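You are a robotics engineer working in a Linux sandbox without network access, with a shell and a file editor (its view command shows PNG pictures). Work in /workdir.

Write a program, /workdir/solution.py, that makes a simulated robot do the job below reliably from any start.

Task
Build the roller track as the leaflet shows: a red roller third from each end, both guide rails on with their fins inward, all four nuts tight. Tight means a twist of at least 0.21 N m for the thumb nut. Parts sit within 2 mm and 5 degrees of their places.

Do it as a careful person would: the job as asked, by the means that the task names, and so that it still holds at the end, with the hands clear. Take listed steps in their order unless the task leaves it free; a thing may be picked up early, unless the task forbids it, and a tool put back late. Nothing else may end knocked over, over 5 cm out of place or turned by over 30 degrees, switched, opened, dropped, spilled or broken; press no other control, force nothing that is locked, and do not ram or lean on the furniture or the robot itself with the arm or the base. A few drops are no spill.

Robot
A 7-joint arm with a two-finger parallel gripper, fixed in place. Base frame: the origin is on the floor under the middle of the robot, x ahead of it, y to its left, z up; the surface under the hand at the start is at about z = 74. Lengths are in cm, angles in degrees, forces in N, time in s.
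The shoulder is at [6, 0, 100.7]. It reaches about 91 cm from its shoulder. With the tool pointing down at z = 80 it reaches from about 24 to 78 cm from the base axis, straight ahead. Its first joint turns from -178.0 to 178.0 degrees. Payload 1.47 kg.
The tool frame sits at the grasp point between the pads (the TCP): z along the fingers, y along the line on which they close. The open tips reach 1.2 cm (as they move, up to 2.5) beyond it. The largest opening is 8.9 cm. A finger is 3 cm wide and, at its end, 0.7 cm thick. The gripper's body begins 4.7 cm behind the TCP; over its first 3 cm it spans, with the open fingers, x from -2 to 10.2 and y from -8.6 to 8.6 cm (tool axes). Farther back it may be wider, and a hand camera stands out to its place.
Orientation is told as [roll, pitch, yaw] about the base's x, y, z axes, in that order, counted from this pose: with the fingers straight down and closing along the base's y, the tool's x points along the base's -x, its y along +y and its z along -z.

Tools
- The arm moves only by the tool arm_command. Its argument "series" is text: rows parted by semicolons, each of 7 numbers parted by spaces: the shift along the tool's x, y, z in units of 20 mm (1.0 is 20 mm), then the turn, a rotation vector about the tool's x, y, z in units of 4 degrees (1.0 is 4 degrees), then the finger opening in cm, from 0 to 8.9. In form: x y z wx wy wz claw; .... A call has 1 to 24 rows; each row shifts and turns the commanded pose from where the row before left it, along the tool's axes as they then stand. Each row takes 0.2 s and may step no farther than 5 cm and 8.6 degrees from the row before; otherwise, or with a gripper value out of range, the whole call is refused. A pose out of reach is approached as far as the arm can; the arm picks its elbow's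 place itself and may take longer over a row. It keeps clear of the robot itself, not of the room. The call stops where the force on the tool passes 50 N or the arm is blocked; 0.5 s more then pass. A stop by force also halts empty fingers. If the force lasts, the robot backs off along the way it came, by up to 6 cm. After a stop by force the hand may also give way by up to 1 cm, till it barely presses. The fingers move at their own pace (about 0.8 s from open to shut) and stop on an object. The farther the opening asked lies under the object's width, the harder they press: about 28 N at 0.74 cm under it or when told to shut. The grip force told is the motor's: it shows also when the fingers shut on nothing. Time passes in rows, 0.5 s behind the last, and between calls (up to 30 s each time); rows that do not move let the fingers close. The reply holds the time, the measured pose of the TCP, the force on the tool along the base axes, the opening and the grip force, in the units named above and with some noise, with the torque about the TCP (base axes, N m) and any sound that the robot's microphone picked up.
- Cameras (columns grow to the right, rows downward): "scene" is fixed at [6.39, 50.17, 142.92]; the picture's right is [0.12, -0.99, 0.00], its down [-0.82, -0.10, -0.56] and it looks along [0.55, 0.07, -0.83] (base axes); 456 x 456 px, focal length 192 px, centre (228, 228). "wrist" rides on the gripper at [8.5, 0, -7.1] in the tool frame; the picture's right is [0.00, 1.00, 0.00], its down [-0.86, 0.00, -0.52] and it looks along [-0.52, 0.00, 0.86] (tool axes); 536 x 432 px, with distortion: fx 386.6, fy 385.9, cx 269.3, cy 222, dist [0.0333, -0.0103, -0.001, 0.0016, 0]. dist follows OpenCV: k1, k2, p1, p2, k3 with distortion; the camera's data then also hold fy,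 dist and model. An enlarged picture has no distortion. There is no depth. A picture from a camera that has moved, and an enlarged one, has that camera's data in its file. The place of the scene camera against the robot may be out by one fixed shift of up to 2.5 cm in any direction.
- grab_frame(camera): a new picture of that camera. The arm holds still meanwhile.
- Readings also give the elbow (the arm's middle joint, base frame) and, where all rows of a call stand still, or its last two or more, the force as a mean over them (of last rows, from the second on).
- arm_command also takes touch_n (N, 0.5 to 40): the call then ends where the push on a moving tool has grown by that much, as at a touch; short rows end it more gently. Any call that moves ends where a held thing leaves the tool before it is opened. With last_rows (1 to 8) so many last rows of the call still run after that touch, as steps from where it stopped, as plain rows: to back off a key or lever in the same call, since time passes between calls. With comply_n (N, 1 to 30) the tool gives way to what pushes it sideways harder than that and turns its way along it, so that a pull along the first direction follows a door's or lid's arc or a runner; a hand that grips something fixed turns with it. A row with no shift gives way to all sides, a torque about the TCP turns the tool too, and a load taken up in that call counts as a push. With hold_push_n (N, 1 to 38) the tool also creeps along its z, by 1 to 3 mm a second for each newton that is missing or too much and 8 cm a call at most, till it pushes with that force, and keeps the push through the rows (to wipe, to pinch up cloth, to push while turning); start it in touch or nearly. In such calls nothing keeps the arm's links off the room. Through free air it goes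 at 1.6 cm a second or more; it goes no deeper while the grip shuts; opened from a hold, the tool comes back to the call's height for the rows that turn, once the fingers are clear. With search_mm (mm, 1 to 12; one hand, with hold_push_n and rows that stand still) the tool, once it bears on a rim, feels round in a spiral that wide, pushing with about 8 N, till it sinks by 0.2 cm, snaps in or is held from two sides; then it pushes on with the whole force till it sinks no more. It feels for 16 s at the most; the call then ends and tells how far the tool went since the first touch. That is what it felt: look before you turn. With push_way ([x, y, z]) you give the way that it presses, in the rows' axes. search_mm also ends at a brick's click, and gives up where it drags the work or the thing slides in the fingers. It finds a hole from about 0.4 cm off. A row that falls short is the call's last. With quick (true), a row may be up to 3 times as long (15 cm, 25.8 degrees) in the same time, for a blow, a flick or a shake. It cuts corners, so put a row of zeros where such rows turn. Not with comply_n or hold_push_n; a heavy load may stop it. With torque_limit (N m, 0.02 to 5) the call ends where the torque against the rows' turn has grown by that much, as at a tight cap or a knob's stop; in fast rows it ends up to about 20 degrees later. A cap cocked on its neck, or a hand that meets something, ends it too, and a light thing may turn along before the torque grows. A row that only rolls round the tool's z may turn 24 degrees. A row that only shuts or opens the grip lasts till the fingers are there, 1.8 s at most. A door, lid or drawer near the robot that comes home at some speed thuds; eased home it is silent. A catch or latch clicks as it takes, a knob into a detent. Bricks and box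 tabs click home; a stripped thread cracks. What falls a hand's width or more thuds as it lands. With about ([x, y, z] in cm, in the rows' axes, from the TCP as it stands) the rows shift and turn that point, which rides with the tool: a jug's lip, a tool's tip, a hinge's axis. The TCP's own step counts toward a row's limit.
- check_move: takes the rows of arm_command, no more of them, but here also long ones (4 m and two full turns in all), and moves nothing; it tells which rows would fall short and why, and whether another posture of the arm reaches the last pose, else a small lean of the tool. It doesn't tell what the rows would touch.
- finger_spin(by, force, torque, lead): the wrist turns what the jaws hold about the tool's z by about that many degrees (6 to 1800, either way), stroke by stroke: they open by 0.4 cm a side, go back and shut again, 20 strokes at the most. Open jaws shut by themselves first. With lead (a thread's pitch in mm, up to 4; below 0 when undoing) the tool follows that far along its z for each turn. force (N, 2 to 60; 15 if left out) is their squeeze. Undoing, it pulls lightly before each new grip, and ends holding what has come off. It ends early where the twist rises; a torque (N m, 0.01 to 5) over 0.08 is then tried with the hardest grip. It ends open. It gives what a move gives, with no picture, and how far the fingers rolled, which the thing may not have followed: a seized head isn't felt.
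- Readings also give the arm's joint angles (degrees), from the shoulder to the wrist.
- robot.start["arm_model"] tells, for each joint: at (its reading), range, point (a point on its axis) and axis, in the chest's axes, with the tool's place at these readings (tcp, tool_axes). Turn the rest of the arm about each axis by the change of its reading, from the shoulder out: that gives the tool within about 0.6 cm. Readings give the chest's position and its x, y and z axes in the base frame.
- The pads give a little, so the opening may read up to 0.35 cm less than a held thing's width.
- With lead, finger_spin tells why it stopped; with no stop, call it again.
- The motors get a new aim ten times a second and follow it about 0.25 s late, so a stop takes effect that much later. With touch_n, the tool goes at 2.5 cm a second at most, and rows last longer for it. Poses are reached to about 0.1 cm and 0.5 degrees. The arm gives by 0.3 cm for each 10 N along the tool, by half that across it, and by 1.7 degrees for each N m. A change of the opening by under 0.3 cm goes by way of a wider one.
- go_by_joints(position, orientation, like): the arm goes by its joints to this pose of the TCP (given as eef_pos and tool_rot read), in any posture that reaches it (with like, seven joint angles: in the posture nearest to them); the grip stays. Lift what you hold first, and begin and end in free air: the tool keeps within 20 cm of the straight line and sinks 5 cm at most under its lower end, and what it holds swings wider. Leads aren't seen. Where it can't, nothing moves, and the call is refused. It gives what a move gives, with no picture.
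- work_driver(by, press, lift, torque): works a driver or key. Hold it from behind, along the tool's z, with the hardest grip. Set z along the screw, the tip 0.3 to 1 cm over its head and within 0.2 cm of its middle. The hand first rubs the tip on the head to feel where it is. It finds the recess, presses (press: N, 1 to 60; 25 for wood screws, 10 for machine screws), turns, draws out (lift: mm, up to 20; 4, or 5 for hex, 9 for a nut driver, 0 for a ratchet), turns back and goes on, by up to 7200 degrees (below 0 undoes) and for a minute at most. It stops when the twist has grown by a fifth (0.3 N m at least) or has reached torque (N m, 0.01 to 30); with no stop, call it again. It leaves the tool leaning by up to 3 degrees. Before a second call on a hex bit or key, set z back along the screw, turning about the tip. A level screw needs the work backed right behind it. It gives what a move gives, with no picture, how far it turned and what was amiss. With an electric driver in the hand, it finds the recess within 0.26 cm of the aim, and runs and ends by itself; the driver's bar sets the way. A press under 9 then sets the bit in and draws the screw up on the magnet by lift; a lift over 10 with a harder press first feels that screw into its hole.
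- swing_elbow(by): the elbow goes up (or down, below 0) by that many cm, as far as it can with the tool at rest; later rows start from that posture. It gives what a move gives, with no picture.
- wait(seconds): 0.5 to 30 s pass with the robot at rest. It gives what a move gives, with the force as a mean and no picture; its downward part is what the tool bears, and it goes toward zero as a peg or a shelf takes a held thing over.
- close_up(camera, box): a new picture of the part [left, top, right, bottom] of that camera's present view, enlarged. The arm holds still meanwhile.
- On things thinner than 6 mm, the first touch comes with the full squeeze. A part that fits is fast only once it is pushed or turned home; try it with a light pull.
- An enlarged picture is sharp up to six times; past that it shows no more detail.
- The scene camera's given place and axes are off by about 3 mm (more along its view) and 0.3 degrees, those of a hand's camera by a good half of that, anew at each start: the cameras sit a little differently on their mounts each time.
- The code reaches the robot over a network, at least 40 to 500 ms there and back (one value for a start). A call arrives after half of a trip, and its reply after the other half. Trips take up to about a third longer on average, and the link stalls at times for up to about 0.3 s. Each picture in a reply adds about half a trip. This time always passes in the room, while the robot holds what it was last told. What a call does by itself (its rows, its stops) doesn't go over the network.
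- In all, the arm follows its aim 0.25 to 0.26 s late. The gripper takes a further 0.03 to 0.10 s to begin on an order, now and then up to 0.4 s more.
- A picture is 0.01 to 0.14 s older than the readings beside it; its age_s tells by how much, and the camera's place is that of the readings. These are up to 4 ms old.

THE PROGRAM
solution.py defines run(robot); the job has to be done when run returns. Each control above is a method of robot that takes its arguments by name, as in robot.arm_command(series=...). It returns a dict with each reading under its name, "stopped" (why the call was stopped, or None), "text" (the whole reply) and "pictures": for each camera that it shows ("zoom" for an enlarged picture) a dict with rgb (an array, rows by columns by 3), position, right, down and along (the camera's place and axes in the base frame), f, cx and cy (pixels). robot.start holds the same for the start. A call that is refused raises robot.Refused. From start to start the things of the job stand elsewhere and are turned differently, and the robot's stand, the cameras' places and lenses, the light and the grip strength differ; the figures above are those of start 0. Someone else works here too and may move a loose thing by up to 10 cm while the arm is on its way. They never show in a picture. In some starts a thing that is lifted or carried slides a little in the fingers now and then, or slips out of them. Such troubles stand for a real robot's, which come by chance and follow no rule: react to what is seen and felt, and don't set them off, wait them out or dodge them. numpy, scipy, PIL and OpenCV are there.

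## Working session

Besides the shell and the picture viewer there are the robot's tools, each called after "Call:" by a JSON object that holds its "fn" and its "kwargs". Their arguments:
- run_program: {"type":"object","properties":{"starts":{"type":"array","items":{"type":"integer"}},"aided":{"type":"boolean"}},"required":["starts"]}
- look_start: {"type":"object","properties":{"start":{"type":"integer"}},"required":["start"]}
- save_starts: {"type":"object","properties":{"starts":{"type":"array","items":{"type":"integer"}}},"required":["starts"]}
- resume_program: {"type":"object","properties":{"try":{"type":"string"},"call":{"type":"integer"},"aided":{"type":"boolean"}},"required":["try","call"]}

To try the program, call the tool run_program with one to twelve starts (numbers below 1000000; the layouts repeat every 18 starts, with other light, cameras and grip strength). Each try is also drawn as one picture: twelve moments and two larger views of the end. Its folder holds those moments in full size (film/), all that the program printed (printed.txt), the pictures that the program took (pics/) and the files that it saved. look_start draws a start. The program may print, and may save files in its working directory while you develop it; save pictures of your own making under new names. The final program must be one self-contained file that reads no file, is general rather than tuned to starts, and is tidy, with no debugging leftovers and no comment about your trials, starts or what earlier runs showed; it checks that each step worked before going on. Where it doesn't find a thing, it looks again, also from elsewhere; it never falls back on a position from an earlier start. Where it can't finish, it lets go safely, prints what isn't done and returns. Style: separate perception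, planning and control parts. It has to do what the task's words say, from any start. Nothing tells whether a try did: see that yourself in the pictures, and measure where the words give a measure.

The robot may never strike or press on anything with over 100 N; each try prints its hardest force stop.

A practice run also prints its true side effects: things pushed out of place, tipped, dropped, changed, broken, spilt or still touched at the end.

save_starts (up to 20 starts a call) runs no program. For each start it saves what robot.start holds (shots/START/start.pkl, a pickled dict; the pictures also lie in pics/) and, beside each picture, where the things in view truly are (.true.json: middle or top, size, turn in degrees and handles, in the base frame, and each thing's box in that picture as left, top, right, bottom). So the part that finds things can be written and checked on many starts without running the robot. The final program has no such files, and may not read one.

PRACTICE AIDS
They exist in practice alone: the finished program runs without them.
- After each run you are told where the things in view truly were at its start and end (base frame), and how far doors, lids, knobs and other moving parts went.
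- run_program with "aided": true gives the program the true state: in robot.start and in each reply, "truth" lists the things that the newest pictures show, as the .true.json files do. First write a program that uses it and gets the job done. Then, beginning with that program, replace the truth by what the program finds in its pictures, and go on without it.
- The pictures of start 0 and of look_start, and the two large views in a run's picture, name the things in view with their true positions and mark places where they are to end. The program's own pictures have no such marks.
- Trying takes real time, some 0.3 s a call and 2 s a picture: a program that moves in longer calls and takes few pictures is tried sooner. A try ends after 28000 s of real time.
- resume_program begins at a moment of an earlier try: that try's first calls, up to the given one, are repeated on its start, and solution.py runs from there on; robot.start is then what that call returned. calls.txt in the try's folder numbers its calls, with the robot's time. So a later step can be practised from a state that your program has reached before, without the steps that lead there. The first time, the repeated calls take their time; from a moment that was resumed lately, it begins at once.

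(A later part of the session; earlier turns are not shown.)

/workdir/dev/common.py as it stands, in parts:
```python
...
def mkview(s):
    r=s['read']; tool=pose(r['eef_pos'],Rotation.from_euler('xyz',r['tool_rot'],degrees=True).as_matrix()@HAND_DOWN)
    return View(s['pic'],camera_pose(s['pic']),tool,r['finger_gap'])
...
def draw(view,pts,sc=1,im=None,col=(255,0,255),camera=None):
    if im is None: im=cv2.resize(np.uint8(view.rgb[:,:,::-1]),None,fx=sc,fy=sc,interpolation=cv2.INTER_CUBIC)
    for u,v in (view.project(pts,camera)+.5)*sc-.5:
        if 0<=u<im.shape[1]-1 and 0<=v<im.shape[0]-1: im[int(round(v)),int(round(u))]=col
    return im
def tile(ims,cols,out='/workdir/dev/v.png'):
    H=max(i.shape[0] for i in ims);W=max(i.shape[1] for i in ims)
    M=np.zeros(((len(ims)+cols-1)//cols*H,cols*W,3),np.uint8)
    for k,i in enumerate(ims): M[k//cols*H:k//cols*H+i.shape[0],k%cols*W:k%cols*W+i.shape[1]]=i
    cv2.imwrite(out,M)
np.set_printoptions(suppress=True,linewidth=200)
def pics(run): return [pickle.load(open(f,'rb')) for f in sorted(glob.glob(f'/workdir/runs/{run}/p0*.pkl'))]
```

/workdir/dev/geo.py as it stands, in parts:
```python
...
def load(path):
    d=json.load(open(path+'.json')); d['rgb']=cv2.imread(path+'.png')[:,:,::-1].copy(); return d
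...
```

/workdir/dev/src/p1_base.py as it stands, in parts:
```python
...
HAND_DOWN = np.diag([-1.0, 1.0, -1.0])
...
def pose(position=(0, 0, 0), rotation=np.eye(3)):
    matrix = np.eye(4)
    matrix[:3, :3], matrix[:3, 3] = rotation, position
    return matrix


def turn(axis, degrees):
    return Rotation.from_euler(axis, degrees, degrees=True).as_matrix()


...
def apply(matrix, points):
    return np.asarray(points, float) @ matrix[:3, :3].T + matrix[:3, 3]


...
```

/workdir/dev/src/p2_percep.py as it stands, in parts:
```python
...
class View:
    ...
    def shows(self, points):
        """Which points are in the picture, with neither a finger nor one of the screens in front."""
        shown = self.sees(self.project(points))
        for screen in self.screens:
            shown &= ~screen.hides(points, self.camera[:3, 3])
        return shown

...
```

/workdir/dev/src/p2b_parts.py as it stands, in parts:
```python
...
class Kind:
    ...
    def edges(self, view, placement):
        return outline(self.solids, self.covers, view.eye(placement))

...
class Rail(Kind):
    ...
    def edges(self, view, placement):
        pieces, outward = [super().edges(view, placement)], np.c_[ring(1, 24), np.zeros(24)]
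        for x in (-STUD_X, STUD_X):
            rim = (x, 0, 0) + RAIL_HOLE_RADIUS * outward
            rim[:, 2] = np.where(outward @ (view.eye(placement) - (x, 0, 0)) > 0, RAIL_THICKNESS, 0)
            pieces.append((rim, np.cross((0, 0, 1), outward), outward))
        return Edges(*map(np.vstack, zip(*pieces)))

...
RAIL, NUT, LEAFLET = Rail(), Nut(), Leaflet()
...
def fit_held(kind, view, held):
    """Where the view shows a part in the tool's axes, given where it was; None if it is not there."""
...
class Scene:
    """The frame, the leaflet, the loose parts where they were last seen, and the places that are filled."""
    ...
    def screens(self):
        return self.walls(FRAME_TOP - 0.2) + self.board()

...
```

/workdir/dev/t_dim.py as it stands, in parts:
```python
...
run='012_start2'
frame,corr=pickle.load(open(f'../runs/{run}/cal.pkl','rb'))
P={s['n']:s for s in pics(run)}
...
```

Call:
{"fn": "run_program", "kwargs": {"starts": [2]}}

```text
start 2: the program ran to its end; ended at 789 s after 427 calls; force stops 0; side effects: none; picture: runs/013_start2/film.png
truly, at the start (base frame, cm): roller middle [39.8, 27.8, 75.6], turned -89.0 degrees; roller middle [39.8, 24.5, 75.6], turned -89.0 degrees; brake roller middle [39.9, 14.6, 75.6], turned -89.0 degrees; roller middle [39.8, 21.2, 75.6], turned -89.0 degrees; roller middle [39.9, 17.9, 75.6], turned -89.0 degrees; roller middle [34.5, -30.2, 75.6], turned -92.0 degrees; roller middle [34.4, -33.4, 75.6], turned -92.0 degrees; brake roller middle [34.6, -26.9, 75.6], turned -92.0 degrees; roller middle [34.2, -36.7, 75.6], turned -92.0 degrees; roller middle [34.1, -40.1, 75.6], turned -92.0 degrees; guide rail middle [56.2, -4.5, 75.1], turned -83.0 degrees; guide rail middle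 [62.7, -5.0, 75.1], turned 90.0 degrees; thumb nut middle [55.4, 24.4, 74.7], turned 31.0 degrees; thumb nut middle [53.9, 19.1, 74.7], turned 100.0 degrees; thumb nut middle [44.8, -29.0, 74.7], turned -120.0 degrees; thumb nut middle [61.4, -44.3, 74.7], turned -136.0 degrees
truly, at the end (base frame, cm): roller middle [44.8, 4.1, 76.8], turned -90.0 degrees; roller middle [44.8, -14.1, 76.8], turned -90.0 degrees; brake roller middle [44.8, 1.4, 76.8], turned -90.0 degrees; roller middle [44.8, -6.3, 76.8], turned -90.0 degrees; roller middle [44.9, -3.8, 76.8], turned -90.0 degrees; roller middle [44.9, -1.1, 76.8], turned -90.0 degrees; roller middle [44.8, -8.9, 76.8], turned -90.0 degrees; brake roller middle [44.7, -11.6, 76.8], turned -90.0 degrees; roller middle [44.8, 6.7, 76.8], turned -90.0 degrees; roller middle [44.8, -16.7, 76.8], turned -90.0 degrees; guide rail middle [51.7, -5.1, 78.8], turned -90.0 degrees; guide rail middle [37.8, -5.0, 78.8], turned 90.0 degrees; thumb nut middle [44.8, -29.0, 74.7], turned -120.0 degrees; thumb nut middle [61.4, -44.3, 74.7], turned -136.0 degrees; roller rest middle [34.4, -33.4, 74.9], turned -92.0 degrees; roller rest middle [39.8, 21.5, 74.9], turned -89.0 degrees
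black roller in slot 7: the roller does not go into its slots
black roller in slot 2: the roller does not go into its slots
black roller in slot 2: the part slipped out of the fingers
far guide rail: the part is not seen in its place
far guide rail: there is no room for the fingers
far guide rail: there is no room for the fingers
far guide rail: there is no room for the fingers
far guide rail: there is no room for the fingers
far guide rail: there is no room for the fingers
far guide rail: there is no room for the fingers
far guide rail: there is no room for the fingers
Stopped: gave up on the far guide rail
Not done: far guide rail, near left nut, near right nut, far left nut, far right nut
```

```bash
cd /workdir/dev; grep '^#' ../runs/013_start2/log.txt | cut -c1-260 | head -150
```

```text
# frame [44.766, -4.977, 73.977] -90.066 [0.09, -0.025, -0.502, -0.164, 0.044, 0.082, 0.444, 0.041, 0.024, 0.125] 0.976 0.301
# leaflet [70.189, 3.762, 73.977] [('rail', [62.4, -4.9, 74.0], np.float64(1.0)), ('rail', [56.4, -4.4, 74.0], np.float64(1.0)), ('red roller', [39.9, 14.7, 75.6], np.float64(1.0)), ('black roller', [39.9, 18.0, 75.6], np.float64(1.0)), ('black roller', [39.9,
# ===== red roller in slot 3 0
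# hint [39.916, 14.688, 75.577] 1.0 [([39.9, 14.7, 75.6], np.float64(1.0))]
# refit [39.826, 14.632, 75.317] [-0.034, -0.032, -0.26, -0.0, 0.04, -0.096] 0.964 moved False
# grasp [39.827, 14.632, 77.217] tw -22.896 lean 0.04 1.9 1.463
# held red roller [0.037, -0.014, 1.495] was [-0.08, -0.0, 1.903] rot [-0.003, 0.049, -0.038] sup 0.978 0.163
# miss [[-5.639, -0.052, 1.407], [5.661, -0.051, 1.389]]
# height 0.178
# check red roller in slot 3 sup 0.904 dev 0.217 [-0.028, -0.009, -0.033, -0.0, 1.818, -0.209] True
# ===== red roller in slot 8 0
# hint [34.685, -26.794, 75.577] 1.0 [([34.6, -26.9, 75.6], np.float64(1.0))]
# refit [34.596, -26.889, 75.805] [-0.023, 0.035, 0.228, 0.0, -0.243, -0.052] 0.984 moved False
# grasp [34.604, -26.889, 77.705] tw 40.893 lean 0.243 2.4 0.824
# held red roller [0.09, -0.004, 1.901] was [0.099, 0.0, 1.784] rot [-0.005, 1.302, 0.074] sup 0.994 0.2
# miss [[5.678, 0.067, 1.346], [-5.622, 0.068, 1.374]]
# height 0.18
# check red roller in slot 8 sup 0.899 dev 0.187 [-0.097, -0.041, -0.142, 0.0, -0.152, -0.102] True
# check red roller in slot 3 sup 0.959 dev 0.099 [0.031, 0.034, -0.085, 0.0, 0.062, -0.184] True
# check red roller in slot 8 sup 0.959 dev 0.136 [-0.084, -0.059, -0.069, -0.0, 0.169, -0.041] True
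# ===== black roller in slot 5 0
# hint [39.837, 17.974, 75.577] 1.0 [([39.7, 27.9, 75.6], np.float64(1.0)), ([39.8, 18.0, 75.6], np.float64(1.0)), ([39.7, 24.6, 75.6], np.float64(1.0)), ([39.8, 21.3, 75.6], np.float64(1.0))]
# refit [39.836, 18.003, 75.625] [0.03, 0.017, 0.048, 0.0, 0.128, -0.013] 0.957 moved False
# grasp [39.841, 18.003, 77.525] tw -27.449 lean 0.128 1.9 1.116
# held black roller [-0.012, -0.027, 1.858] was [-0.01, -0.0, 1.955] rot [0.002, -0.948, 0.035] sup 0.912 0.108
# miss [[-5.672, 0.044, 1.372], [5.628, 0.031, 1.278]]
# height 0.725
# held black roller [-0.005, -0.027, 1.974] was [-0.012, -0.027, 1.858] rot [0.0, 1.243, -0.051] sup 0.956 0.077
# miss [[-5.652, -0.083, 1.353], [5.647, -0.087, 1.405]]
# height 0.009
# check black roller in slot 5 sup 0.856 dev 0.376 [0.028, 0.026, 0.111, -0.0, 2.656, -0.079] True
# ===== black roller in slot 6 0
# hint [39.777, 21.293, 75.577] 1.0 [([39.8, 21.4, 75.6], np.float64(1.0)), ([39.7, 27.9, 75.6], np.float64(1.0)), ([39.7, 24.6, 75.6], np.float64(1.0))]
# refit [39.786, 21.341, 75.499] [0.007, -0.015, -0.078, -0.0, 1.416, -0.083] 0.958 moved False
# grasp [39.833, 21.342, 77.398] tw -31.708 lean 1.416 1.9 1.363
# held black roller [0.041, -0.009, 1.656] was [0.037, 0.0, 1.861] rot [0.003, 0.671, 0.038] sup 0.964 0.103
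# miss [[-5.717, 0.011, 1.381], [5.583, 0.036, 1.392]]
# height 0.256
# held black roller [0.074, -0.041, 1.8] was [0.041, -0.009, 1.656] rot [0.005, -0.3, 0.065] sup 0.942 0.129
# miss [[-5.665, -0.038, 1.526], [5.635, -0.045, 1.477]]
# height 0.182
# check black roller in slot 6 sup 0.832 dev 0.325 [-0.085, -0.038, 0.053, -0.0, 2.648, -0.091] True
# ===== black roller in slot 4 0
# hint [34.45, -30.16, 75.577] 1.0 [([34.5, -30.2, 75.6], np.float64(1.0)), ([34.2, -36.7, 75.6], np.float64(1.0)), ([34.4, -33.4, 75.6], np.float64(1.0)), ([34.1, -40.1, 75.6], np.float64(1.0))]
# refit [34.476, -30.188, 75.686] [-0.006, 0.025, 0.109, 0.0, 0.013, -0.003] 0.964 moved False
# grasp [34.475, -30.188, 77.586] tw 44.367 lean 0.013 2.4 1.261
# held black roller [-0.092, -0.035, 1.995] was [-0.072, 0.0, 1.924] rot [0.007, -0.111, 0.101] sup 0.942 0.091
# miss [[5.688, -0.007, 1.368], [-5.612, 0.059, 1.368]]
# height 0.068
# check black roller in slot 4 sup 0.77 dev 0.361 [0.013, -0.042, 0.052, -0.0, 3.123, -0.189] True
# ===== black roller in slot 7 0
# hint [34.354, -33.38, 75.577] 1.0 [([34.1, -40.1, 75.6], np.float64(1.0)), ([34.4, -33.4, 75.6], np.float64(1.0)), ([34.2, -36.7, 75.6], np.float64(1.0))]
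# refit [34.38, -33.432, 75.761] [0.063, 0.041, 0.184, 0.0, 0.615, -0.035] 0.979 moved False
# grasp [34.36, -33.431, 77.661] tw 47.263 lean 0.615 2.4 0.995
# held black roller [-0.142, -0.012, 1.961] was [-0.069, -0.0, 1.818] rot [0.0, -0.513, 0.098] sup 0.974 0.088
# miss [[5.701, 0.03, 1.421], [-5.599, -0.004, 1.42]]
# height 0.62
# held black roller [-0.139, -0.01, 1.863] was [-0.142, -0.012, 1.961] rot [-0.004, -1.9, -0.051] sup 0.992 0.102
# miss [[5.682, -0.036, 1.406], [-5.618, -0.004, 1.425]]
# height 0.296
# held black roller [-0.139, -0.005, 1.971] was [-0.139, -0.01, 1.863] rot [0.0, 1.804, -0.01] sup 1.0 0.084
# miss [[5.693, 0.036, 1.421], [-5.606, 0.01, 1.38]]
# height 0.601
# SETBACK the roller does not go into its slots
# ===== black roller in slot 7 1
# hint [34.38, -33.432, 75.761] 1.0 [([34.1, -40.1, 75.6], np.float64(1.0)), ([34.2, -36.7, 75.6], np.float64(1.0)), ([34.5, -33.4, 75.6], np.float64(1.0))]
# refit [34.45, -33.468, 75.819] [-0.004, -0.04, 0.242, -0.0, 0.699, 0.01] 0.981 moved False
# grasp [34.474, -33.469, 77.719] tw 47.087 lean 0.699 2.4 0.91
# held black roller [-0.014, -0.01, 2.11] was [0.032, 0.0, 1.871] rot [-0.002, 0.873, 0.026] sup 0.962 0.107
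# miss [[-5.614, 0.01, 1.416], [5.686, 0.037, 1.431]]
# height 0.473
# held black roller [0.006, -0.03, 2.14] was [-0.014, -0.01, 2.11] rot [0.004, 0.508, -0.063] sup 0.906 0.079
# miss [[-5.679, -0.003, 1.525], [5.621, -0.062, 1.561]]
# height 0.033
# check black roller in slot 7 sup 0.774 dev 0.319 [0.007, -0.034, 0.036, -0.0, 2.876, -0.333] True
# ===== black roller in slot 2 0
# hint [39.74, 24.641, 75.577] 1.0 [([39.8, 24.7, 75.6], np.float64(1.0)), ([39.7, 28.0, 75.6], np.float64(1.0))]
# refit [39.782, 24.725, 75.648] [-0.008, 0.011, 0.071, 0.0, 0.688, -0.057] 0.948 moved False
# grasp [39.804, 24.725, 77.548] tw -35.667 lean 0.688 1.9 1.142
# held black roller [-0.034, -0.034, 1.872] was [-0.003, 0.0, 1.893] rot [0.006, -0.123, 0.083] sup 0.925 0.109
# miss [[-5.67, -0.07, 1.402], [5.63, -0.073, 1.459]]
# height 0.77
# held black roller [-0.009, -0.01, 1.834] was [-0.034, -0.034, 1.872] rot [0.001, -0.352, 0.012] sup 0.964 0.116
# miss [[-5.649, 0.037, 1.415], [5.651, 0.051, 1.383]]
# height 0.879
# held black roller [-0.023, -0.011, 1.949] was [-0.009, -0.01, 1.834] rot [0.0, 1.345, -0.019] sup 0.973 0.106
# miss [[-5.62, -0.065, 1.366], [5.68, -0.065, 1.382]]
# height 0.254
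# SETBACK the roller does not go into its slots
# ===== black roller in slot 2 1
# hint [39.782, 24.725, 75.648] 1.0 [([39.8, 24.7, 75.6], np.float64(1.0)), ([39.8, 28.0, 75.6], np.float64(1.0))]
# refit [39.807, 24.707, 75.615] [-0.014, 0.007, 0.038, 0.0, 0.468, -0.033] 0.95 moved False
# grasp [39.822, 24.707, 77.515] tw -35.597 lean 0.468 1.9 1.226
# SETBACK the part slipped out of the fingers
# ===== black roller in slot 2 2
# hint [39.756, 27.98, 75.577] 1.0 [([39.7, 28.0, 75.6], np.float64(1.0)), ([39.6, 24.8, 75.6], np.float64(1.0))]
# refit [39.718, 28.008, 75.493] [-0.022, -0.021, -0.084, -0.0, 0.873, -0.072] 0.939 moved False
# grasp [39.747, 28.008, 77.393] tw -39.165 lean 0.873 1.9 1.566
# held black roller [-0.048, -0.012, 1.69] was [0.013, -0.0, 1.868] rot [0.004, 0.076, 0.05] sup 0.964 0.111
# miss [[-5.642, 0.055, 1.422], [5.658, 0.058, 1.364]]
# height 0.613
# held black roller [-0.017, -0.033, 1.687] was [-0.048, -0.012, 1.69] rot [0.004, 0.2, 0.051] sup 0.972 0.1
# miss [[-5.708, 0.031, 1.386], [5.592, 0.024, 1.386]]
# height 0.236
# check black roller in slot 2 sup 0.854 dev 0.291 [-0.029, 0.013, 0.079, 0.0, 2.136, -0.079] True
# ===== black roller in slot 9 0
# hint [39.648, 24.771, 75.577] 1.0 [([39.6, 24.8, 75.6], np.float64(1.0))]
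# refit [39.639, 24.793, 75.583] [0.006, 0.001, 0.006, 0.0, 0.498, -0.04] 0.97 moved False
# grasp [39.655, 24.793, 77.483] tw -35.711 lean 0.498 2.4 0.079
# held black roller [0.031, -0.026, 1.809] was [0.035, 0.0, 1.837] rot [0.004, 0.572, 0.056] sup 0.969 0.12
# miss [[-5.609, -0.018, 1.515], [5.691, -0.036, 1.471]]
# height 0.323
# held black roller [0.055, 0.001, 1.793] was [0.031, -0.026, 1.809] rot [0.001, -0.017, 0.018] sup 0.968 0.11
# miss [[-5.629, -0.004, 1.404], [5.671, -0.026, 1.395]]
# height 0.06
# check black roller in slot 9 sup 0.77 dev 0.4 [0.047, -0.035, 0.097, 0.0, 3.035, -0.105] True
# check black roller in slot 9 sup 0.773 dev 0.171 [0.088, 0.006, 0.073, -0.0, 0.736, -0.06] True
# ===== black roller in slot 1 0
# hint [34.187, -36.695, 75.577] 1.0 [([34.2, -36.7, 75.6], np.float64(1.0)), ([34.1, -40.1, 75.6], np.float64(1.0))]
# refit [34.253, -36.716, 75.872] [-0.028, 0.05, 0.295, 0.0, -0.446, -0.031] 0.978 moved False
# grasp [34.267, -36.717, 77.772] tw 49.901 lean 0.446 2.4 0.59
# held black roller [0.011, -0.031, 2.177] was [0.076, 0.0, 1.947] rot [0.0, 0.601, 0.065] sup 0.943 0.093
# miss [[5.617, 0.019, 1.361], [-5.683, 0.018, 1.331]]
# height 0.046
# check black roller in slot 1 sup 0.832 dev 0.256 [-0.058, 0.006, 0.057, -0.0, 1.96, -0.04] True
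# ===== black roller in slot 10 0
# hint [34.085, -40.06, 75.577] 1.0 [([34.1, -40.1, 75.6], np.float64(1.0))]
# refit [34.088, -40.07, 75.615] [-0.03, 0.013, 0.038, 0.0, -0.272, -0.019] 0.983 moved False
# grasp [34.097, -40.071, 77.515] tw 52.472 lean 0.272 2.4 0.17
# held black roller [-0.01, -0.026, 1.985] was [0.002, -0.0, 1.965] rot [-0.002, 0.368, 0.022] sup 0.955 0.084
# miss [[5.674, 0.021, 1.537], [-5.626, 0.011, 1.558]]
# height 0.298
# held black roller [-0.028, -0.027, 1.952] was [-0.01, -0.026, 1.985] rot [-0.001, -0.046, 0.01] sup 0.961 0.095
# miss [[5.679, 0.061, 1.426], [-5.621, 0.055, 1.436]]
# height 0.081
# check black roller in slot 10 sup 0.792 dev 0.332 [-0.068, -0.045, 0.061, -0.0, 2.677, -0.085] True
# check red roller in slot 3 sup 0.959 dev 0.166 [0.066, -0.021, 0.133, -0.0, -0.157, -0.108] True
# check red roller in slot 8 sup 0.969 dev 0.108 [-0.073, -0.012, 0.06, -0.0, 0.197, -0.008] True
# check black roller in slot 5 sup 0.828 dev 0.225 [0.123, -0.007, 0.151, -0.0, 0.379, 0.021] True
# check black roller in slot 6 sup 0.949 dev 0.161 [-0.007, 0.069, 0.126, -0.0, 0.183, -0.027] True
# check black roller in slot 4 sup 0.867 dev 0.216 [0.11, -0.009, 0.165, -0.0, -0.196, -0.115] True
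# check black roller in slot 7 sup 0.96 dev 0.164 [0.079, 0.022, 0.077, -0.0, 0.57, -0.323] True
# check black roller in slot 2 sup 0.899 dev 0.109 [0.058, -0.002, 0.075, 0.0, 0.17, -0.028] True
# check black roller in slot 9 sup 0.949 dev 0.143 [0.063, 0.064, 0.082, 0.0, 0.303, 0.01] True
# check black roller in slot 1 sup 0.959 dev 0.064 [-0.022, 0.034, 0.036, -0.0, -0.195, -0.112] True
# check black roller in slot 10 sup 0.949 dev 0.116 [-0.031, -0.028, -0.102, -0.0, -0.039, 0.069] True
# ===== near guide rail 0
# hint [62.41, -4.916, 73.977] 1.0 [([62.3, -5.0, 74.0], np.float64(1.0)), ([56.4, -4.4, 74.0], np.float64(0.95))]
# refit [62.334, -4.954, 74.184] [-0.036, 0.02, 0.207, -0.637, -0.298, 0.031] 0.986 moved False
# grasp [63.511, -12.952, 77.177] tw -77.324 lean 0.0 1.85 0.369
```

```bash
cd /workdir/dev; grep '^#' ../runs/013_start2/log.txt | cut -c1-220 | tail -n +151 | head -30; grep -n "height\|touch_n': 3" ../runs/013_start2/log.txt | cut -c1-230 | head -44; grep -n swing_ ../runs/013_start2/log.txt | cut -c1-250 | head -4
```

```text
# held rail [-7.932, 1.14, 2.989] was [-7.993, 1.175, 3.139] rot [0.78, -0.092, 0.019] sup 1.0 0.568
# miss [[-14.525, -0.025, 1.911], [14.475, -0.001, 1.865]]
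# height 0.158 [[-14.485, 0.035, 0.181], [14.515, 0.059, 0.135]]
# check near guide rail sup 1.0 dev 0.503 [-0.007, 0.051, 0.404, 0.451, 0.334, 0.042] True
# check near guide rail sup 0.966 dev 0.333 [0.029, 0.012, 0.223, -0.167, 0.429, -0.003] True
# ===== far guide rail 0
# hint [56.42, -4.447, 73.977] 0.949 [([56.5, -4.4, 74.0], np.float64(1.0))]
# refit [56.525, -4.445, 74.082] [-0.046, -0.02, 0.105, -1.417, -0.302, -0.089] 0.992 moved False
# grasp [56.288, -12.531, 77.177] tw -69.255 lean 0.0 1.25 1.756
# held rail [-8.097, -1.049, 3.029] was [-8.098, -1.175, 3.243] rot [-0.758, -0.291, -0.026] sup 1.0 0.514
# miss [[-14.463, 0.07, 1.884], [14.537, 0.015, 1.829]]
# height 0.266 [[-14.561, 0.078, 0.294], [14.439, 0.074, 0.239]]
# check far guide rail sup 0.992 dev 0.808 [-0.047, 0.071, 0.642, 0.23, -0.616, -0.028] True
# check far guide rail sup 0.935 dev 0.426 [0.039, -0.057, 0.367, -2.434, 0.207, 0.033] True
# SETBACK the part is not seen in its place
# ===== far guide rail 1
# hint [51.573, -3.525, 73.977] 0.423 [([51.5, -5.9, 75.4], np.float64(0.45))]
# hint [51.549, -5.924, 75.44] 0.446 [([51.3, -3.0, 74.0], np.float64(0.44))]
# hint [51.296, -3.022, 73.977] 0.444 [([51.1, -6.7, 73.3], np.float64(0.44))]
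# hint [51.125, -6.714, 73.264] 0.444 [([51.7, -4.2, 76.2], np.float64(0.45))]
# hint [51.73, -4.195, 76.199] 0.451 [([51.3, -6.8, 74.0], np.float64(0.44))]
# hint [51.255, -6.79, 73.977] 0.44 [([51.6, -5.7, 75.6], np.float64(0.45))]
# SETBACK there is no room for the fingers
# ===== far guide rail 2
# hint [51.618, -5.725, 75.557] 0.445 [([51.3, -6.6, 74.0], np.float64(0.44))]
# SETBACK there is no room for the fingers
# ===== far guide rail 3
# hint [51.272, -6.635, 73.977] 0.441 [([51.8, -4.3, 76.5], np.float64(0.45))]
# hint [51.787, -4.324, 76.495] 0.452 [([51.3, -6.7, 74.0], np.float64(0.44))]
# hint [51.275, -6.732, 73.977] 0.439 []
47:39 arm_co 12 {'touch_n': 3} t 86.2 [44.81, 1.46, 78.45] [0.1, -0.4, 179.9] F [-0.2, -0.3, -0.4] T [-0.02, 0.02, -0.01] g 1.35 28.2 J [7, 6, -5, 146, 1, 29, 2] stopped in row 10: the force on the tool changed by as much as was a
48:# height 0.178
73:57 arm_co 12 {'touch_n': 3} t 118.7 [44.66, -11.52, 78.86] [0.2, -1.2, 180.0] F [0.0, -0.3, 1.0] T [0.01, -0.01, 0.02] g 1.38 28.0 J [5, 8, -21, 142, 4, 32, -20] stopped in row 12: the force on the tool changed by as much as wa
74:# height 0.18
103:77 arm_co 11 {'touch_n': 3} t 151.5 [44.82, -3.67, 79.36] [-0.4, -0.1, 179.9] F [-0.7, -0.6, 0.8] T [-0.01, 0.0, 0.05] g 1.37 28.1 J [3, 4, -8, 145, 2, 31, -7] stopped in row 6: the force on the tool changed by as much as was 
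104:# height 0.725
112:83 arm_co 12 {'touch_n': 3} t 161.1 [44.86, -3.7, 78.76] [-0.3, -0.6, 179.9] F [-0.5, 0.5, 0.7] T [-0.02, 0.05, 0.02] g 1.37 28.1 J [3, 5, -8, 145, 2, 30, -7] stopped in row 12: the force on the tool changed by as much as was 
113:# height 0.009
139:102 arm_co 12 {'touch_n': 3} t 193.8 [44.65, -6.36, 78.69] [0.0, -0.8, 180.0] F [0.9, -0.8, -0.3] T [0.05, -0.04, -0.04] g 1.36 26.9 J [-5, 6, -4, 144, 0, 31, -10] stopped in row 10: the force on the tool changed by as much as
140:# height 0.256
147:107 arm_co 13 {'touch_n': 3} t 202.2 [44.66, -6.33, 78.76] [0.0, -0.8, 180.0] F [0.0, 0.1, 0.5] T [0.0, 0.02, 0.01] g 1.36 28.0 J [-5, 6, -4, 144, 0, 31, -10] stopped in row 11: the force on the tool changed by as much as was 
148:# height 0.182
173:125 arm_co 12 {'touch_n': 3} t 234.9 [44.92, -1.11, 78.84] [0.2, 0.0, 179.7] F [0.8, -0.1, -0.4] T [0.0, 0.01, 0.01] g 1.35 28.1 J [3, 5, -5, 146, 0, 30, -2] stopped in row 12: the force on the tool changed by as much as was a
174:# height 0.068
200:144 arm_co 12 {'touch_n': 3} t 267.2 [44.93, -8.88, 79.36] [-0.2, 0.6, -179.8] F [-1.1, 0.2, 0.4] T [0.0, 0.02, 0.0] g 1.37 27.9 J [3, 5, -15, 144, 4, 30, -16] stopped in row 7: the force on the tool changed by as much as was 
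201:# height 0.62
209:150 arm_co 12 {'touch_n': 3} t 276.4 [44.92, -8.9, 78.94] [0.1, 2.0, 179.8] F [-0.1, -0.5, 0.3] T [0.0, 0.08, 0.0] g 1.37 27.8 J [2, 6, -15, 145, 4, 28, -16] stopped in row 10: the force on the tool changed by as much as was a
210:# height 0.296
218:156 arm_co 12 {'touch_n': 3} t 285.1 [44.94, -8.83, 79.35] [-0.2, 0.7, -179.9] F [0.6, -0.4, 0.1] T [-0.02, 0.01, -0.02] g 1.37 28.0 J [2, 5, -15, 144, 4, 30, -16] stopped in row 8: the force on the tool changed by as much as 
219:# height 0.601
225:161 arm_co 17 {'touch_n': 3} t 296.0 [34.54, -33.53, 77.59] [-0.5, 0.9, 177.4] F [0.8, 0.5, -0.9] T [0.03, 0.07, 0.01] g 1.37 28.0 J [-20, 16, -29, 135, 17, 32, -60] stopped in row 17: the force on the tool changed by as much 
250:180 arm_co 12 {'touch_n': 3} t 329.7 [44.84, -8.89, 79.36] [0.1, -0.6, -179.9] F [0.0, -0.5, -1.0] T [-0.02, -0.01, -0.01] g 1.38 28.2 J [2, 6, -14, 143, 2, 32, -14] stopped in row 9: the force on the tool changed by as much a
251:# height 0.473
258:185 arm_co 13 {'touch_n': 3} t 338.0 [44.8, -8.92, 78.95] [0.0, -0.8, 179.6] F [-0.3, -0.6, 0.4] T [0.0, -0.07, 0.03] g 1.38 28.3 J [2, 6, -14, 143, 3, 32, -14] stopped in row 12: the force on the tool changed by as much as wa
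259:# height 0.033
286:205 arm_co 12 {'touch_n': 3} t 371.5 [44.83, 4.02, 79.42] [0.1, 0.2, 179.9] F [-1.4, 1.4, -1.0] T [0.02, 0.01, -0.05] g 1.34 28.3 J [3, 4, 3, 146, -1, 30, 6] stopped in row 7: the force on the tool changed by as much as was as
287:# height 0.77
296:212 arm_co 12 {'touch_n': 3} t 381.1 [44.75, 4.26, 79.49] [0.2, 0.1, -179.9] F [0.3, -1.6, 0.1] T [-0.03, 0.04, 0.06] g 1.34 28.0 J [3, 4, 3, 145, -1, 31, 7] stopped in row 6: the force on the tool changed by as much as was as
297:# height 0.879
305:218 arm_co 12 {'touch_n': 3} t 389.8 [44.73, 4.13, 78.98] [0.4, -0.8, 180.0] F [0.1, -0.9, 1.4] T [-0.01, -0.03, -0.02] g 1.34 27.6 J [3, 5, 3, 145, -1, 31, 7] stopped in row 10: the force on the tool changed by as much as was
306:# height 0.254
313:224 arm_co 17 {'touch_n': 3} t 401.6 [39.91, 24.66, 77.59] [0.4, -1.4, -179.8] F [-0.6, -0.1, 0.4] T [-0.05, 0.0, -0.02] g 1.34 27.8 J [19, 12, 17, 138, -6, 31, 40] stopped in row 16: the force on the tool changed by as much a
352:252 arm_co 12 {'touch_n': 3} t 452.2 [44.84, 4.13, 79.08] [0.1, -0.6, -179.9] F [-0.1, -0.1, -0.8] T [-0.04, -0.01, 0.05] g 1.36 27.7 J [0, 5, 6, 145, -1, 31, 7] stopped in row 7: the force on the tool changed by as much as wa
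353:# height 0.613
361:258 arm_co 12 {'touch_n': 3} t 461.2 [44.81, 4.12, 78.7] [0.1, -0.6, 180.0] F [0.4, 0.0, 0.4] T [-0.03, 0.02, -0.04] g 1.36 27.8 J [0, 6, 6, 145, -1, 30, 7] stopped in row 10: the force on the tool changed by as much as was as
362:# height 0.236
388:277 arm_co 12 {'touch_n': 3} t 494.3 [44.67, -14.06, 78.91] [0.1, -0.7, 179.9] F [-0.8, -2.2, 1.0] T [-0.03, -0.02, 0.08] g 1.41 28.0 J [-15, 8, -5, 140, 1, 32, -20] stopped in row 10: the force on the tool changed by as much 
389:# height 0.323
397:283 arm_co 12 {'touch_n': 3} t 503.8 [44.8, -14.2, 78.63] [-0.6, -0.6, 180.0] F [-0.3, -1.8, -0.4] T [-0.01, 0.01, 0.07] g 1.41 27.8 J [-15, 9, -5, 140, 2, 32, -22] stopped in row 12: the force on the tool changed by as much a
398:# height 0.06
427:304 arm_co 11 {'touch_n': 3} t 540.7 [44.75, 6.7, 79.0] [0.5, -0.4, 180.0] F [0.1, 0.2, 1.7] T [-0.01, 0.15, 0.02] g 1.35 27.9 J [-2, 5, 12, 144, -3, 31, 12] stopped in row 10: the force on the tool changed by as much as was a
428:# height 0.046
452:321 arm_co 13 {'touch_n': 3} t 572.3 [44.82, -16.66, 79.06] [0.5, -0.7, 180.0] F [-0.7, 0.0, -0.4] T [-0.02, -0.01, -0.06] g 1.37 27.4 J [-14, 10, -9, 138, 1, 33, -24] stopped in row 11: the force on the tool changed by as muc
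453:# height 0.298
27:24 swing_ 1 {'by': 20} t 57.4 [41.41, -31.19, 112.78] [-0.2, 37.9, 138.6] F [-0.4, -0.6, 0.3] T [-0.03, -0.01, 0.0] g 8.88 0.1 J [-20, -29, -18, 132, -16, 38, 12]  {'out of reach, approached as far as the arm can': 'row 1'}
229:164 swing_ 1 {'by': 20} t 300.0 [34.61, -33.51, 84.42] [-0.4, 1.0, 177.5] F [1.7, 0.5, 0.7] T [-0.04, 0.01, 0.04] g 1.96 0.0 J [-17, 6, -33, 133, 6, 42, -52]  {'out of reach, approached as far as the arm can': 'row 1'}
542:376 swing_ 1 {'by': 20} t 666.2 [52.17, -4.96, 103.9] [0.1, 21.9, 173.8] F [-0.4, 1.2, -0.8] T [-0.01, -0.02, 0.0] g 8.86 0.1 J [24, -21, -27, 131, -14, 46, 11]  {'out of reach, approached as far as the arm can': 'row 1'}
565:391 swing_ 1 {'by': 20} t 695.1 [51.2, -6.8, 100.25] [0.2, 22.0, 171.7] F [0.4, -0.3, 0.6] T [0.01, -0.01, -0.01] g 8.86 0.1 J [-3, -18, -6, 138, -3, 39, 2]  {'out of reach, approached as far as the arm can': 'row 1'}
```

View /workdir/runs/013_start2/film.png

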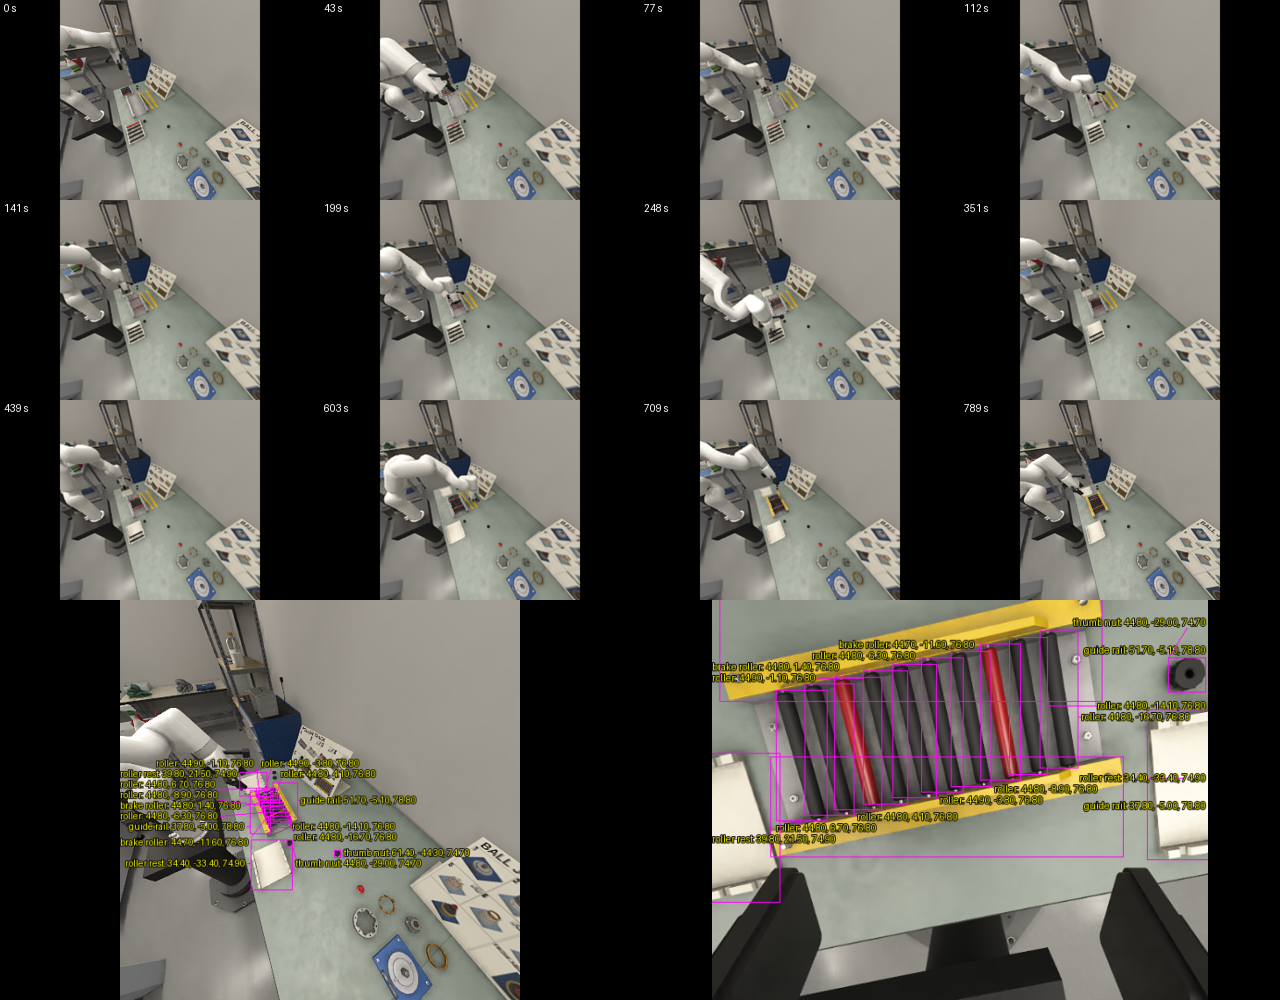

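```bash
cd /workdir/dev; L=../runs/013_start2/log.txt; awk '/black roller in slot 2 1/,/black roller in slot 2 2/' $L | cut -c1-330; awk '/===== near guide rail 0/,/===== far guide rail 1/' $L | grep -v '^#' | cut -c1-200
```

```text
# ===== black roller in slot 2 1
227 arm_co 10  t 407.9 [38.93, 24.2, 91.67] [-0.6, 21.8, -143.7] F [0.2, -0.7, 0.4] T [0.0, 0.0, 0.01] g 8.86 0.0 J [26, -21, 11, 154, 10, 25, -8]  {'mean force': [0.07, -0.05, 0.28]}
228 grab_frame {'camera': 'wrist'} 
# hint [39.782, 24.725, 75.648] 1.0 [([39.8, 24.7, 75.6], np.float64(1.0)), ([39.8, 28.0, 75.6], np.float64(1.0))]
229 arm_co 10  t 412.5 [39.9, 24.56, 84.6] [-0.2, -0.3, -179.1] F [0.6, 0.0, -0.6] T [-0.02, 0.01, 0.02] g 8.86 0.0 J [16, 1, 20, 137, 0, 42, 35]  {'mean force': [0.05, -0.08, -0.41]}
230 grab_frame {'camera': 'wrist'} 
# refit [39.807, 24.707, 75.615] [-0.014, 0.007, 0.038, 0.0, 0.468, -0.033] 0.95 moved False
# grasp [39.822, 24.707, 77.515] tw -35.597 lean 0.468 1.9 1.226
231 arm_co 5  t 415.4 [39.84, 24.64, 84.58] [0.0, -0.8, -179.1] F [-0.2, 0.6, 0.0] T [-0.02, -0.01, -0.02] g 1.89 0.1 J [16, 2, 20, 137, 0, 42, 35]  {'mean force': [-0.05, -0.21, 0.18]}
232 arm_co 4  t 417.0 [39.9, 24.75, 79.57] [0.0, -0.8, -179.1] F [-0.5, -0.6, 1.0] T [0.01, 0.03, 0.03] g 1.89 0.0 J [16, 9, 19, 138, -5, 34, 38]  
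233 arm_co 6 {'touch_n': 4} t 419.0 [39.7, 24.77, 77.54] [0.0, -0.8, -179.1] F [0.2, 0.0, -0.7] T [-0.01, 0.06, 0.0] g 1.89 0.0 J [17, 12, 19, 139, -7, 30, 40]  
234 arm_co 1  t 420.4 [39.7, 24.77, 77.56] [0.0, -0.8, -179.1] F [-0.1, -0.5, 0.0] T [0.02, -0.04, -0.02] g 1.39 27.5 J [17, 12, 19, 139, -7, 30, 40]  {'mean force': [0.24, -0.08, -0.01]}
235 arm_co 5  t 422.2 [39.76, 24.69, 84.43] [0.0, -0.8, -179.1] F [0.3, -0.2, -0.1] T [0.01, 0.0, 0.03] g 1.39 0.1 J [16, 2, 20, 137, 0, 42, 35]  
236 arm_co 12  t 423.4 [39.86, 24.49, 84.43] [0.0, -0.8, -179.3] F [0.9, -0.2, -0.2] T [0.02, 0.04, 0.01] g 0.01 20.2 J [16, 2, 20, 137, 0, 42, 35] stopped in row 3: the held thing left the tool; the commanded pose is now the measured one 
# SETBACK the part slipped out of the fingers
# ===== black roller in slot 2 2
334 arm_co 10  t 592.9 [63.3, -4.73, 100.16] [0.2, 21.9, 175.2] F [-0.7, 0.0, -1.0] T [-0.02, 0.0, -0.01] g 8.89 0.0 J [-9, 4, 4, 114, -1, 40, 1]  {'mean force': [0.05, 0.06, -0.08]}
335 grab_frame {'camera': 'wrist'} 
336 arm_co 15  t 598.3 [63.55, -12.93, 84.42] [0.1, 0.1, 89.9] F [-0.1, 0.6, -0.7] T [0.01, 0.0, -0.02] g 8.89 0.0 J [-7, 30, -7, 96, 4, 54, 75]  {'mean force': [0.25, -0.03, -0.13]}
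337 grab_frame {'camera': 'wrist'} 
338 arm_co 5  t 601.2 [63.55, -12.93, 84.43] [0.1, 0.1, 89.9] F [0.0, 0.1, 0.0] T [-0.03, -0.02, 0.02] g 1.89 0.1 J [-7, 30, -7, 96, 4, 54, 75]  {'mean force': [0.19, -0.04, 0.07]}
339 arm_co 4  t 602.8 [63.53, -12.9, 79.12] [0.1, 0.1, 89.9] F [0.4, 0.1, 0.1] T [-0.01, -0.02, -0.03] g 1.89 0.1 J [-7, 35, -7, 98, 5, 47, 74]  
340 arm_co 5 {'touch_n': 4} t 604.6 [63.57, -12.94, 77.12] [0.1, 0.1, 90.0] F [-0.7, 0.7, 0.0] T [-0.03, 0.0, 0.01] g 1.89 0.0 J [-7, 38, -6, 98, 5, 45, 74]  
341 arm_co 1  t 606.0 [63.56, -12.94, 77.13] [0.1, 0.1, 90.0] F [0.5, -0.8, -0.6] T [-0.08, -0.01, 0.0] g 0.74 27.7 J [-7, 38, -6, 98, 5, 45, 74]  {'mean force': [-0.1, -0.27, 0.09]}
342 arm_co 5  t 607.8 [63.48, -12.93, 84.22] [0.2, 0.3, 90.0] F [0.3, -0.1, -2.5] T [-0.13, -0.01, -0.03] g 0.68 27.6 J [-6, 31, -8, 97, 4, 53, 75]  
343 arm_co 13  t 611.3 [38.73, -12.87, 86.57] [0.1, 0.4, 89.9] F [-0.1, -1.4, -1.9] T [-0.15, 0.0, -0.01] g 0.68 27.8 J [-9, -14, -12, 150, -5, 44, 72]  {'mean force': [-0.47, 0.08, -1.49]}
344 grab_frame {'camera': 'wrist'} 
345 arm_co 4  t 613.5 [38.7, -12.73, 82.3] [0.7, 0.5, 90.0] F [-0.1, 0.4, -1.8] T [-0.11, -0.02, -0.01] g 0.68 28.2 J [-9, -8, -12, 152, -4, 36, 72]  
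346 arm_co 2  t 614.6 [38.64, -12.87, 82.45] [0.9, 0.1, 90.0] F [-0.5, -0.2, -1.1] T [-0.14, -0.04, 0.03] g 0.68 27.8 J [-9, -8, -13, 151, -3, 37, 71]  
347 arm_co 15 {'touch_n': 3} t 618.1 [38.7, -12.91, 80.72] [0.9, 0.1, 90.0] F [0.7, 0.9, -0.1] T [-0.18, 0.01, 0.02] g 0.68 28.2 J [-9, -4, -13, 152, -2, 33, 70] stopped in row 14: the force on the to
348 arm_co 1  t 619.4 [38.67, -12.91, 80.73] [0.9, 0.0, 90.0] F [0.7, 1.2, 0.9] T [0.01, -0.01, 0.0] g 1.44 0.1 J [-9, -4, -13, 152, -2, 33, 70]  {'mean force': [0.25, 0.12, -0.32]}
349 arm_co 4  t 620.9 [38.62, -12.97, 86.74] [0.8, 0.1, 90.0] F [0.7, 0.6, -0.5] T [0.01, 0.0, -0.01] g 1.44 0.0 J [-10, -14, -12, 149, -4, 46, 72]  
350 arm_co 1  t 622.9 [38.63, -12.97, 86.72] [0.9, 0.0, 90.0] F [0.2, -0.8, 0.6] T [0.02, -0.01, 0.0] g 8.82 0.1 J [-10, -14, -12, 149, -4, 46, 72]  {'mean force': [-0.03, 0.07, -0.12]}
351 grab_frame {'camera': 'wrist'} 
352 arm_co 15  t 627.2 [38.11, -4.88, 103.84] [0.2, 22.2, 171.1] F [-0.2, -0.4, 0.8] T [-0.02, 0.03, 0.01] g 8.82 0.1 J [10, -51, -14, 152, -17, 57, 14]  {'mean force': [-0.24, 0.44, 0.15]}
353 grab_frame {'camera': 'wrist'} 
354 arm_co 9  t 630.2 [56.58, -4.42, 100.31] [0.3, 22.0, 174.9] F [-1.1, -0.1, 1.2] T [0.0, 0.0, -0.01] g 8.82 0.1 J [18, -9, -22, 128, -6, 39, 5]  {'mean force': [0.34, -0.07, -0.09]}
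355 grab_frame {'camera': 'wrist'} 
356 arm_co 15  t 635.4 [56.17, -12.63, 84.41] [-0.1, 0.0, 96.8] F [0.2, 0.4, -0.1] T [-0.02, -0.01, 0.0] g 8.82 0.0 J [10, 19, -25, 116, 11, 47, 61]  {'mean force': [0.14, 0.13, -0.32]}
357 grab_frame {'camera': 'wrist'} 
358 arm_co 5  t 638.5 [56.27, -12.63, 84.49] [-0.1, 0.0, 96.8] F [-0.5, -0.2, 0.0] T [0.0, 0.01, 0.01] g 1.27 0.1 J [9, 20, -25, 115, 11, 47, 61]  {'mean force': [0.06, 0.28, -0.11]}
359 arm_co 4  t 640.1 [56.21, -12.61, 79.19] [-0.1, 0.0, 96.8] F [0.3, 0.0, 1.0] T [0.02, 0.01, 0.0] g 1.27 0.0 J [10, 26, -25, 117, 16, 40, 58]  
360 arm_co 6 {'touch_n': 4} t 642.1 [56.28, -12.67, 77.22] [-0.1, 0.0, 96.8] F [0.9, 0.2, 0.4] T [0.02, 0.02, -0.01] g 1.27 0.1 J [9, 28, -24, 117, 18, 38, 57]  
361 arm_co 1  t 643.3 [56.29, -12.63, 77.22] [-0.1, 0.0, 96.7] F [0.5, 0.6, -0.3] T [0.04, 0.0, -0.01] g 0.72 27.9 J [9, 28, -24, 117, 18, 38, 57]  {'mean force': [0.09, 0.07, -0.18]}
362 arm_co 5  t 645.1 [56.22, -12.62, 84.47] [0.0, 0.2, 96.8] F [0.8, -0.1, -2.0] T [-0.15, -0.01, 0.01] g 0.67 27.9 J [12, 20, -27, 115, 12, 47, 61]  
363 arm_co 6  t 647.0 [50.77, -13.06, 86.88] [-0.2, 0.1, 89.9] F [-0.3, -0.9, -1.8] T [-0.14, 0.04, -0.04] g 0.67 27.3 J [14, 8, -31, 126, 6, 47, 70]  {'mean force': [-0.09, 0.06, -1.86]}
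364 grab_frame {'camera': 'wrist'} 
365 arm_co 4  t 649.2 [50.98, -13.05, 82.6] [-0.9, 0.4, 89.7] F [-0.2, -0.4, -1.3] T [-0.15, 0.0, 0.01] g 0.67 28.0 J [13, 13, -30, 129, 10, 39, 67]  
366 arm_co 2  t 650.4 [51.0, -13.06, 82.56] [-0.9, 0.4, 89.8] F [-1.0, 0.7, -1.2] T [-0.14, 0.01, 0.0] g 0.67 28.2 J [13, 13, -30, 129, 10, 39, 67]  
367 arm_co 2  t 651.5 [51.0, -13.06, 82.56] [-0.9, 0.4, 89.7] F [-0.1, 0.2, -2.3] T [-0.15, -0.04, 0.0] g 0.67 27.7 J [13, 13, -30, 129, 10, 39, 67]  
368 arm_co 2  t 652.7 [50.92, -13.02, 82.51] [-0.5, 0.4, 89.8] F [0.1, 0.5, -1.9] T [-0.11, 0.0, -0.04] g 0.67 28.2 J [13, 13, -30, 128, 10, 40, 67]  
369 arm_co 15 {'touch_n': 3} t 656.0 [50.9, -13.12, 80.92] [-0.5, 0.4, 89.9] F [2.0, 0.6, -1.8] T [-0.09, -0.01, 0.07] g 0.73 27.5 J [12, 15, -29, 129, 12, 38, 66] stopped in row 13: the force on the 
370 arm_co 1  t 657.2 [50.91, -13.12, 80.93] [-0.5, 0.3, 89.8] F [0.3, 0.7, -0.1] T [-0.01, -0.01, 0.01] g 1.43 0.1 J [12, 15, -29, 129, 12, 38, 66]  {'mean force': [0.4, 0.09, -0.23]}
371 arm_co 4  t 658.8 [50.97, -13.08, 87.07] [-0.6, 0.4, 89.9] F [0.4, -0.1, -0.1] T [0.01, -0.05, 0.0] g 1.43 0.0 J [14, 8, -31, 126, 5, 47, 70]  
372 arm_co 1  t 660.5 [50.93, -13.15, 87.06] [-0.5, 0.4, 89.9] F [-0.9, -1.2, -0.2] T [-0.03, -0.03, 0.02] g 8.86 0.0 J [14, 8, -31, 126, 5, 47, 70]  {'mean force': [0.03, 0.0, -0.07]}
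373 grab_frame {'camera': 'wrist'} 
374 arm_co 15  t 664.7 [52.17, -4.97, 103.91] [0.1, 21.9, 173.8] F [0.5, 0.4, -0.4] T [0.0, 0.01, -0.01] g 8.86 0.0 J [24, -21, -27, 131, -14, 46, 11]  {'mean force': [-0.19, 0.09, -0.03]}
375 grab_frame {'camera': 'wrist'} 
```

```bash
cd /workdir/dev; cat >> common.py <<'E'
class _R:
    def note(s,*a):
        if getattr(s,'on',True): print('#',*[np.round(x,3).tolist() if isinstance(x,(np.ndarray,float)) else x for x in a])
REC=_R()
class Run:
    def __init__(s,run):
        s.dir=f'/workdir/runs/{run}'; s.frame,s.corr=pickle.load(open(s.dir+'/cal.pkl','rb')); s.scene=Scene(s.frame)
    def view(s,n):
        v=mkview(pickle.load(open(f'{s.dir}/p{n:04d}.pkl','rb'))); v.camera=v.camera@s.corr; v.screens=s.scene.screens(); return v
def overlay(v,kind,p,sc=2,im=None):
    pts=apply(p,kind.edges(v,p).points); return draw(v,pts[v.shows(pts)],sc,im)
E
cat > t1.py <<'E'
from common import *
R=Run('013_start2'); ims=[]
for n,h in ((344,pose((-7.993,1.175,3.139),turn('z',0)@np.diag([1,-1,-1.]))),(364,pose((-8.098,-1.175,3.243),HAND_DOWN))):
    v=R.view(n); v.screens=[]
    for play in ((0.5, 0.05, 0.3, 0.5, 3, 0.2),(0.5, 0.005, 0.3, 0.02, 3, 0.02)):
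        RAIL.play=play; q=fit_held(RAIL,v,h)
    ims.append(overlay(v,RAIL,v.tool@q,3)[0:1000,400:1200])
tile(ims,2)
E
python3 t1.py
```

```text
# held rail [-7.932, 1.141, 2.992] was [-7.993, 1.175, 3.139] rot [0.791, -0.181, 0.017] sup 1.0 0.567
# held rail [-7.934, 1.164, 3.101] was [-7.993, 1.175, 3.139] rot [0.005, 0.104, -0.026] sup 1.0 0.624
# held rail [-8.097, -1.049, 3.029] was [-8.098, -1.175, 3.243] rot [-0.758, -0.292, -0.026] sup 1.0 0.513
# held rail [-8.124, -1.172, 3.579] was [-8.098, -1.175, 3.243] rot [-0.001, -0.149, 0.007] sup 0.632 0.506
```

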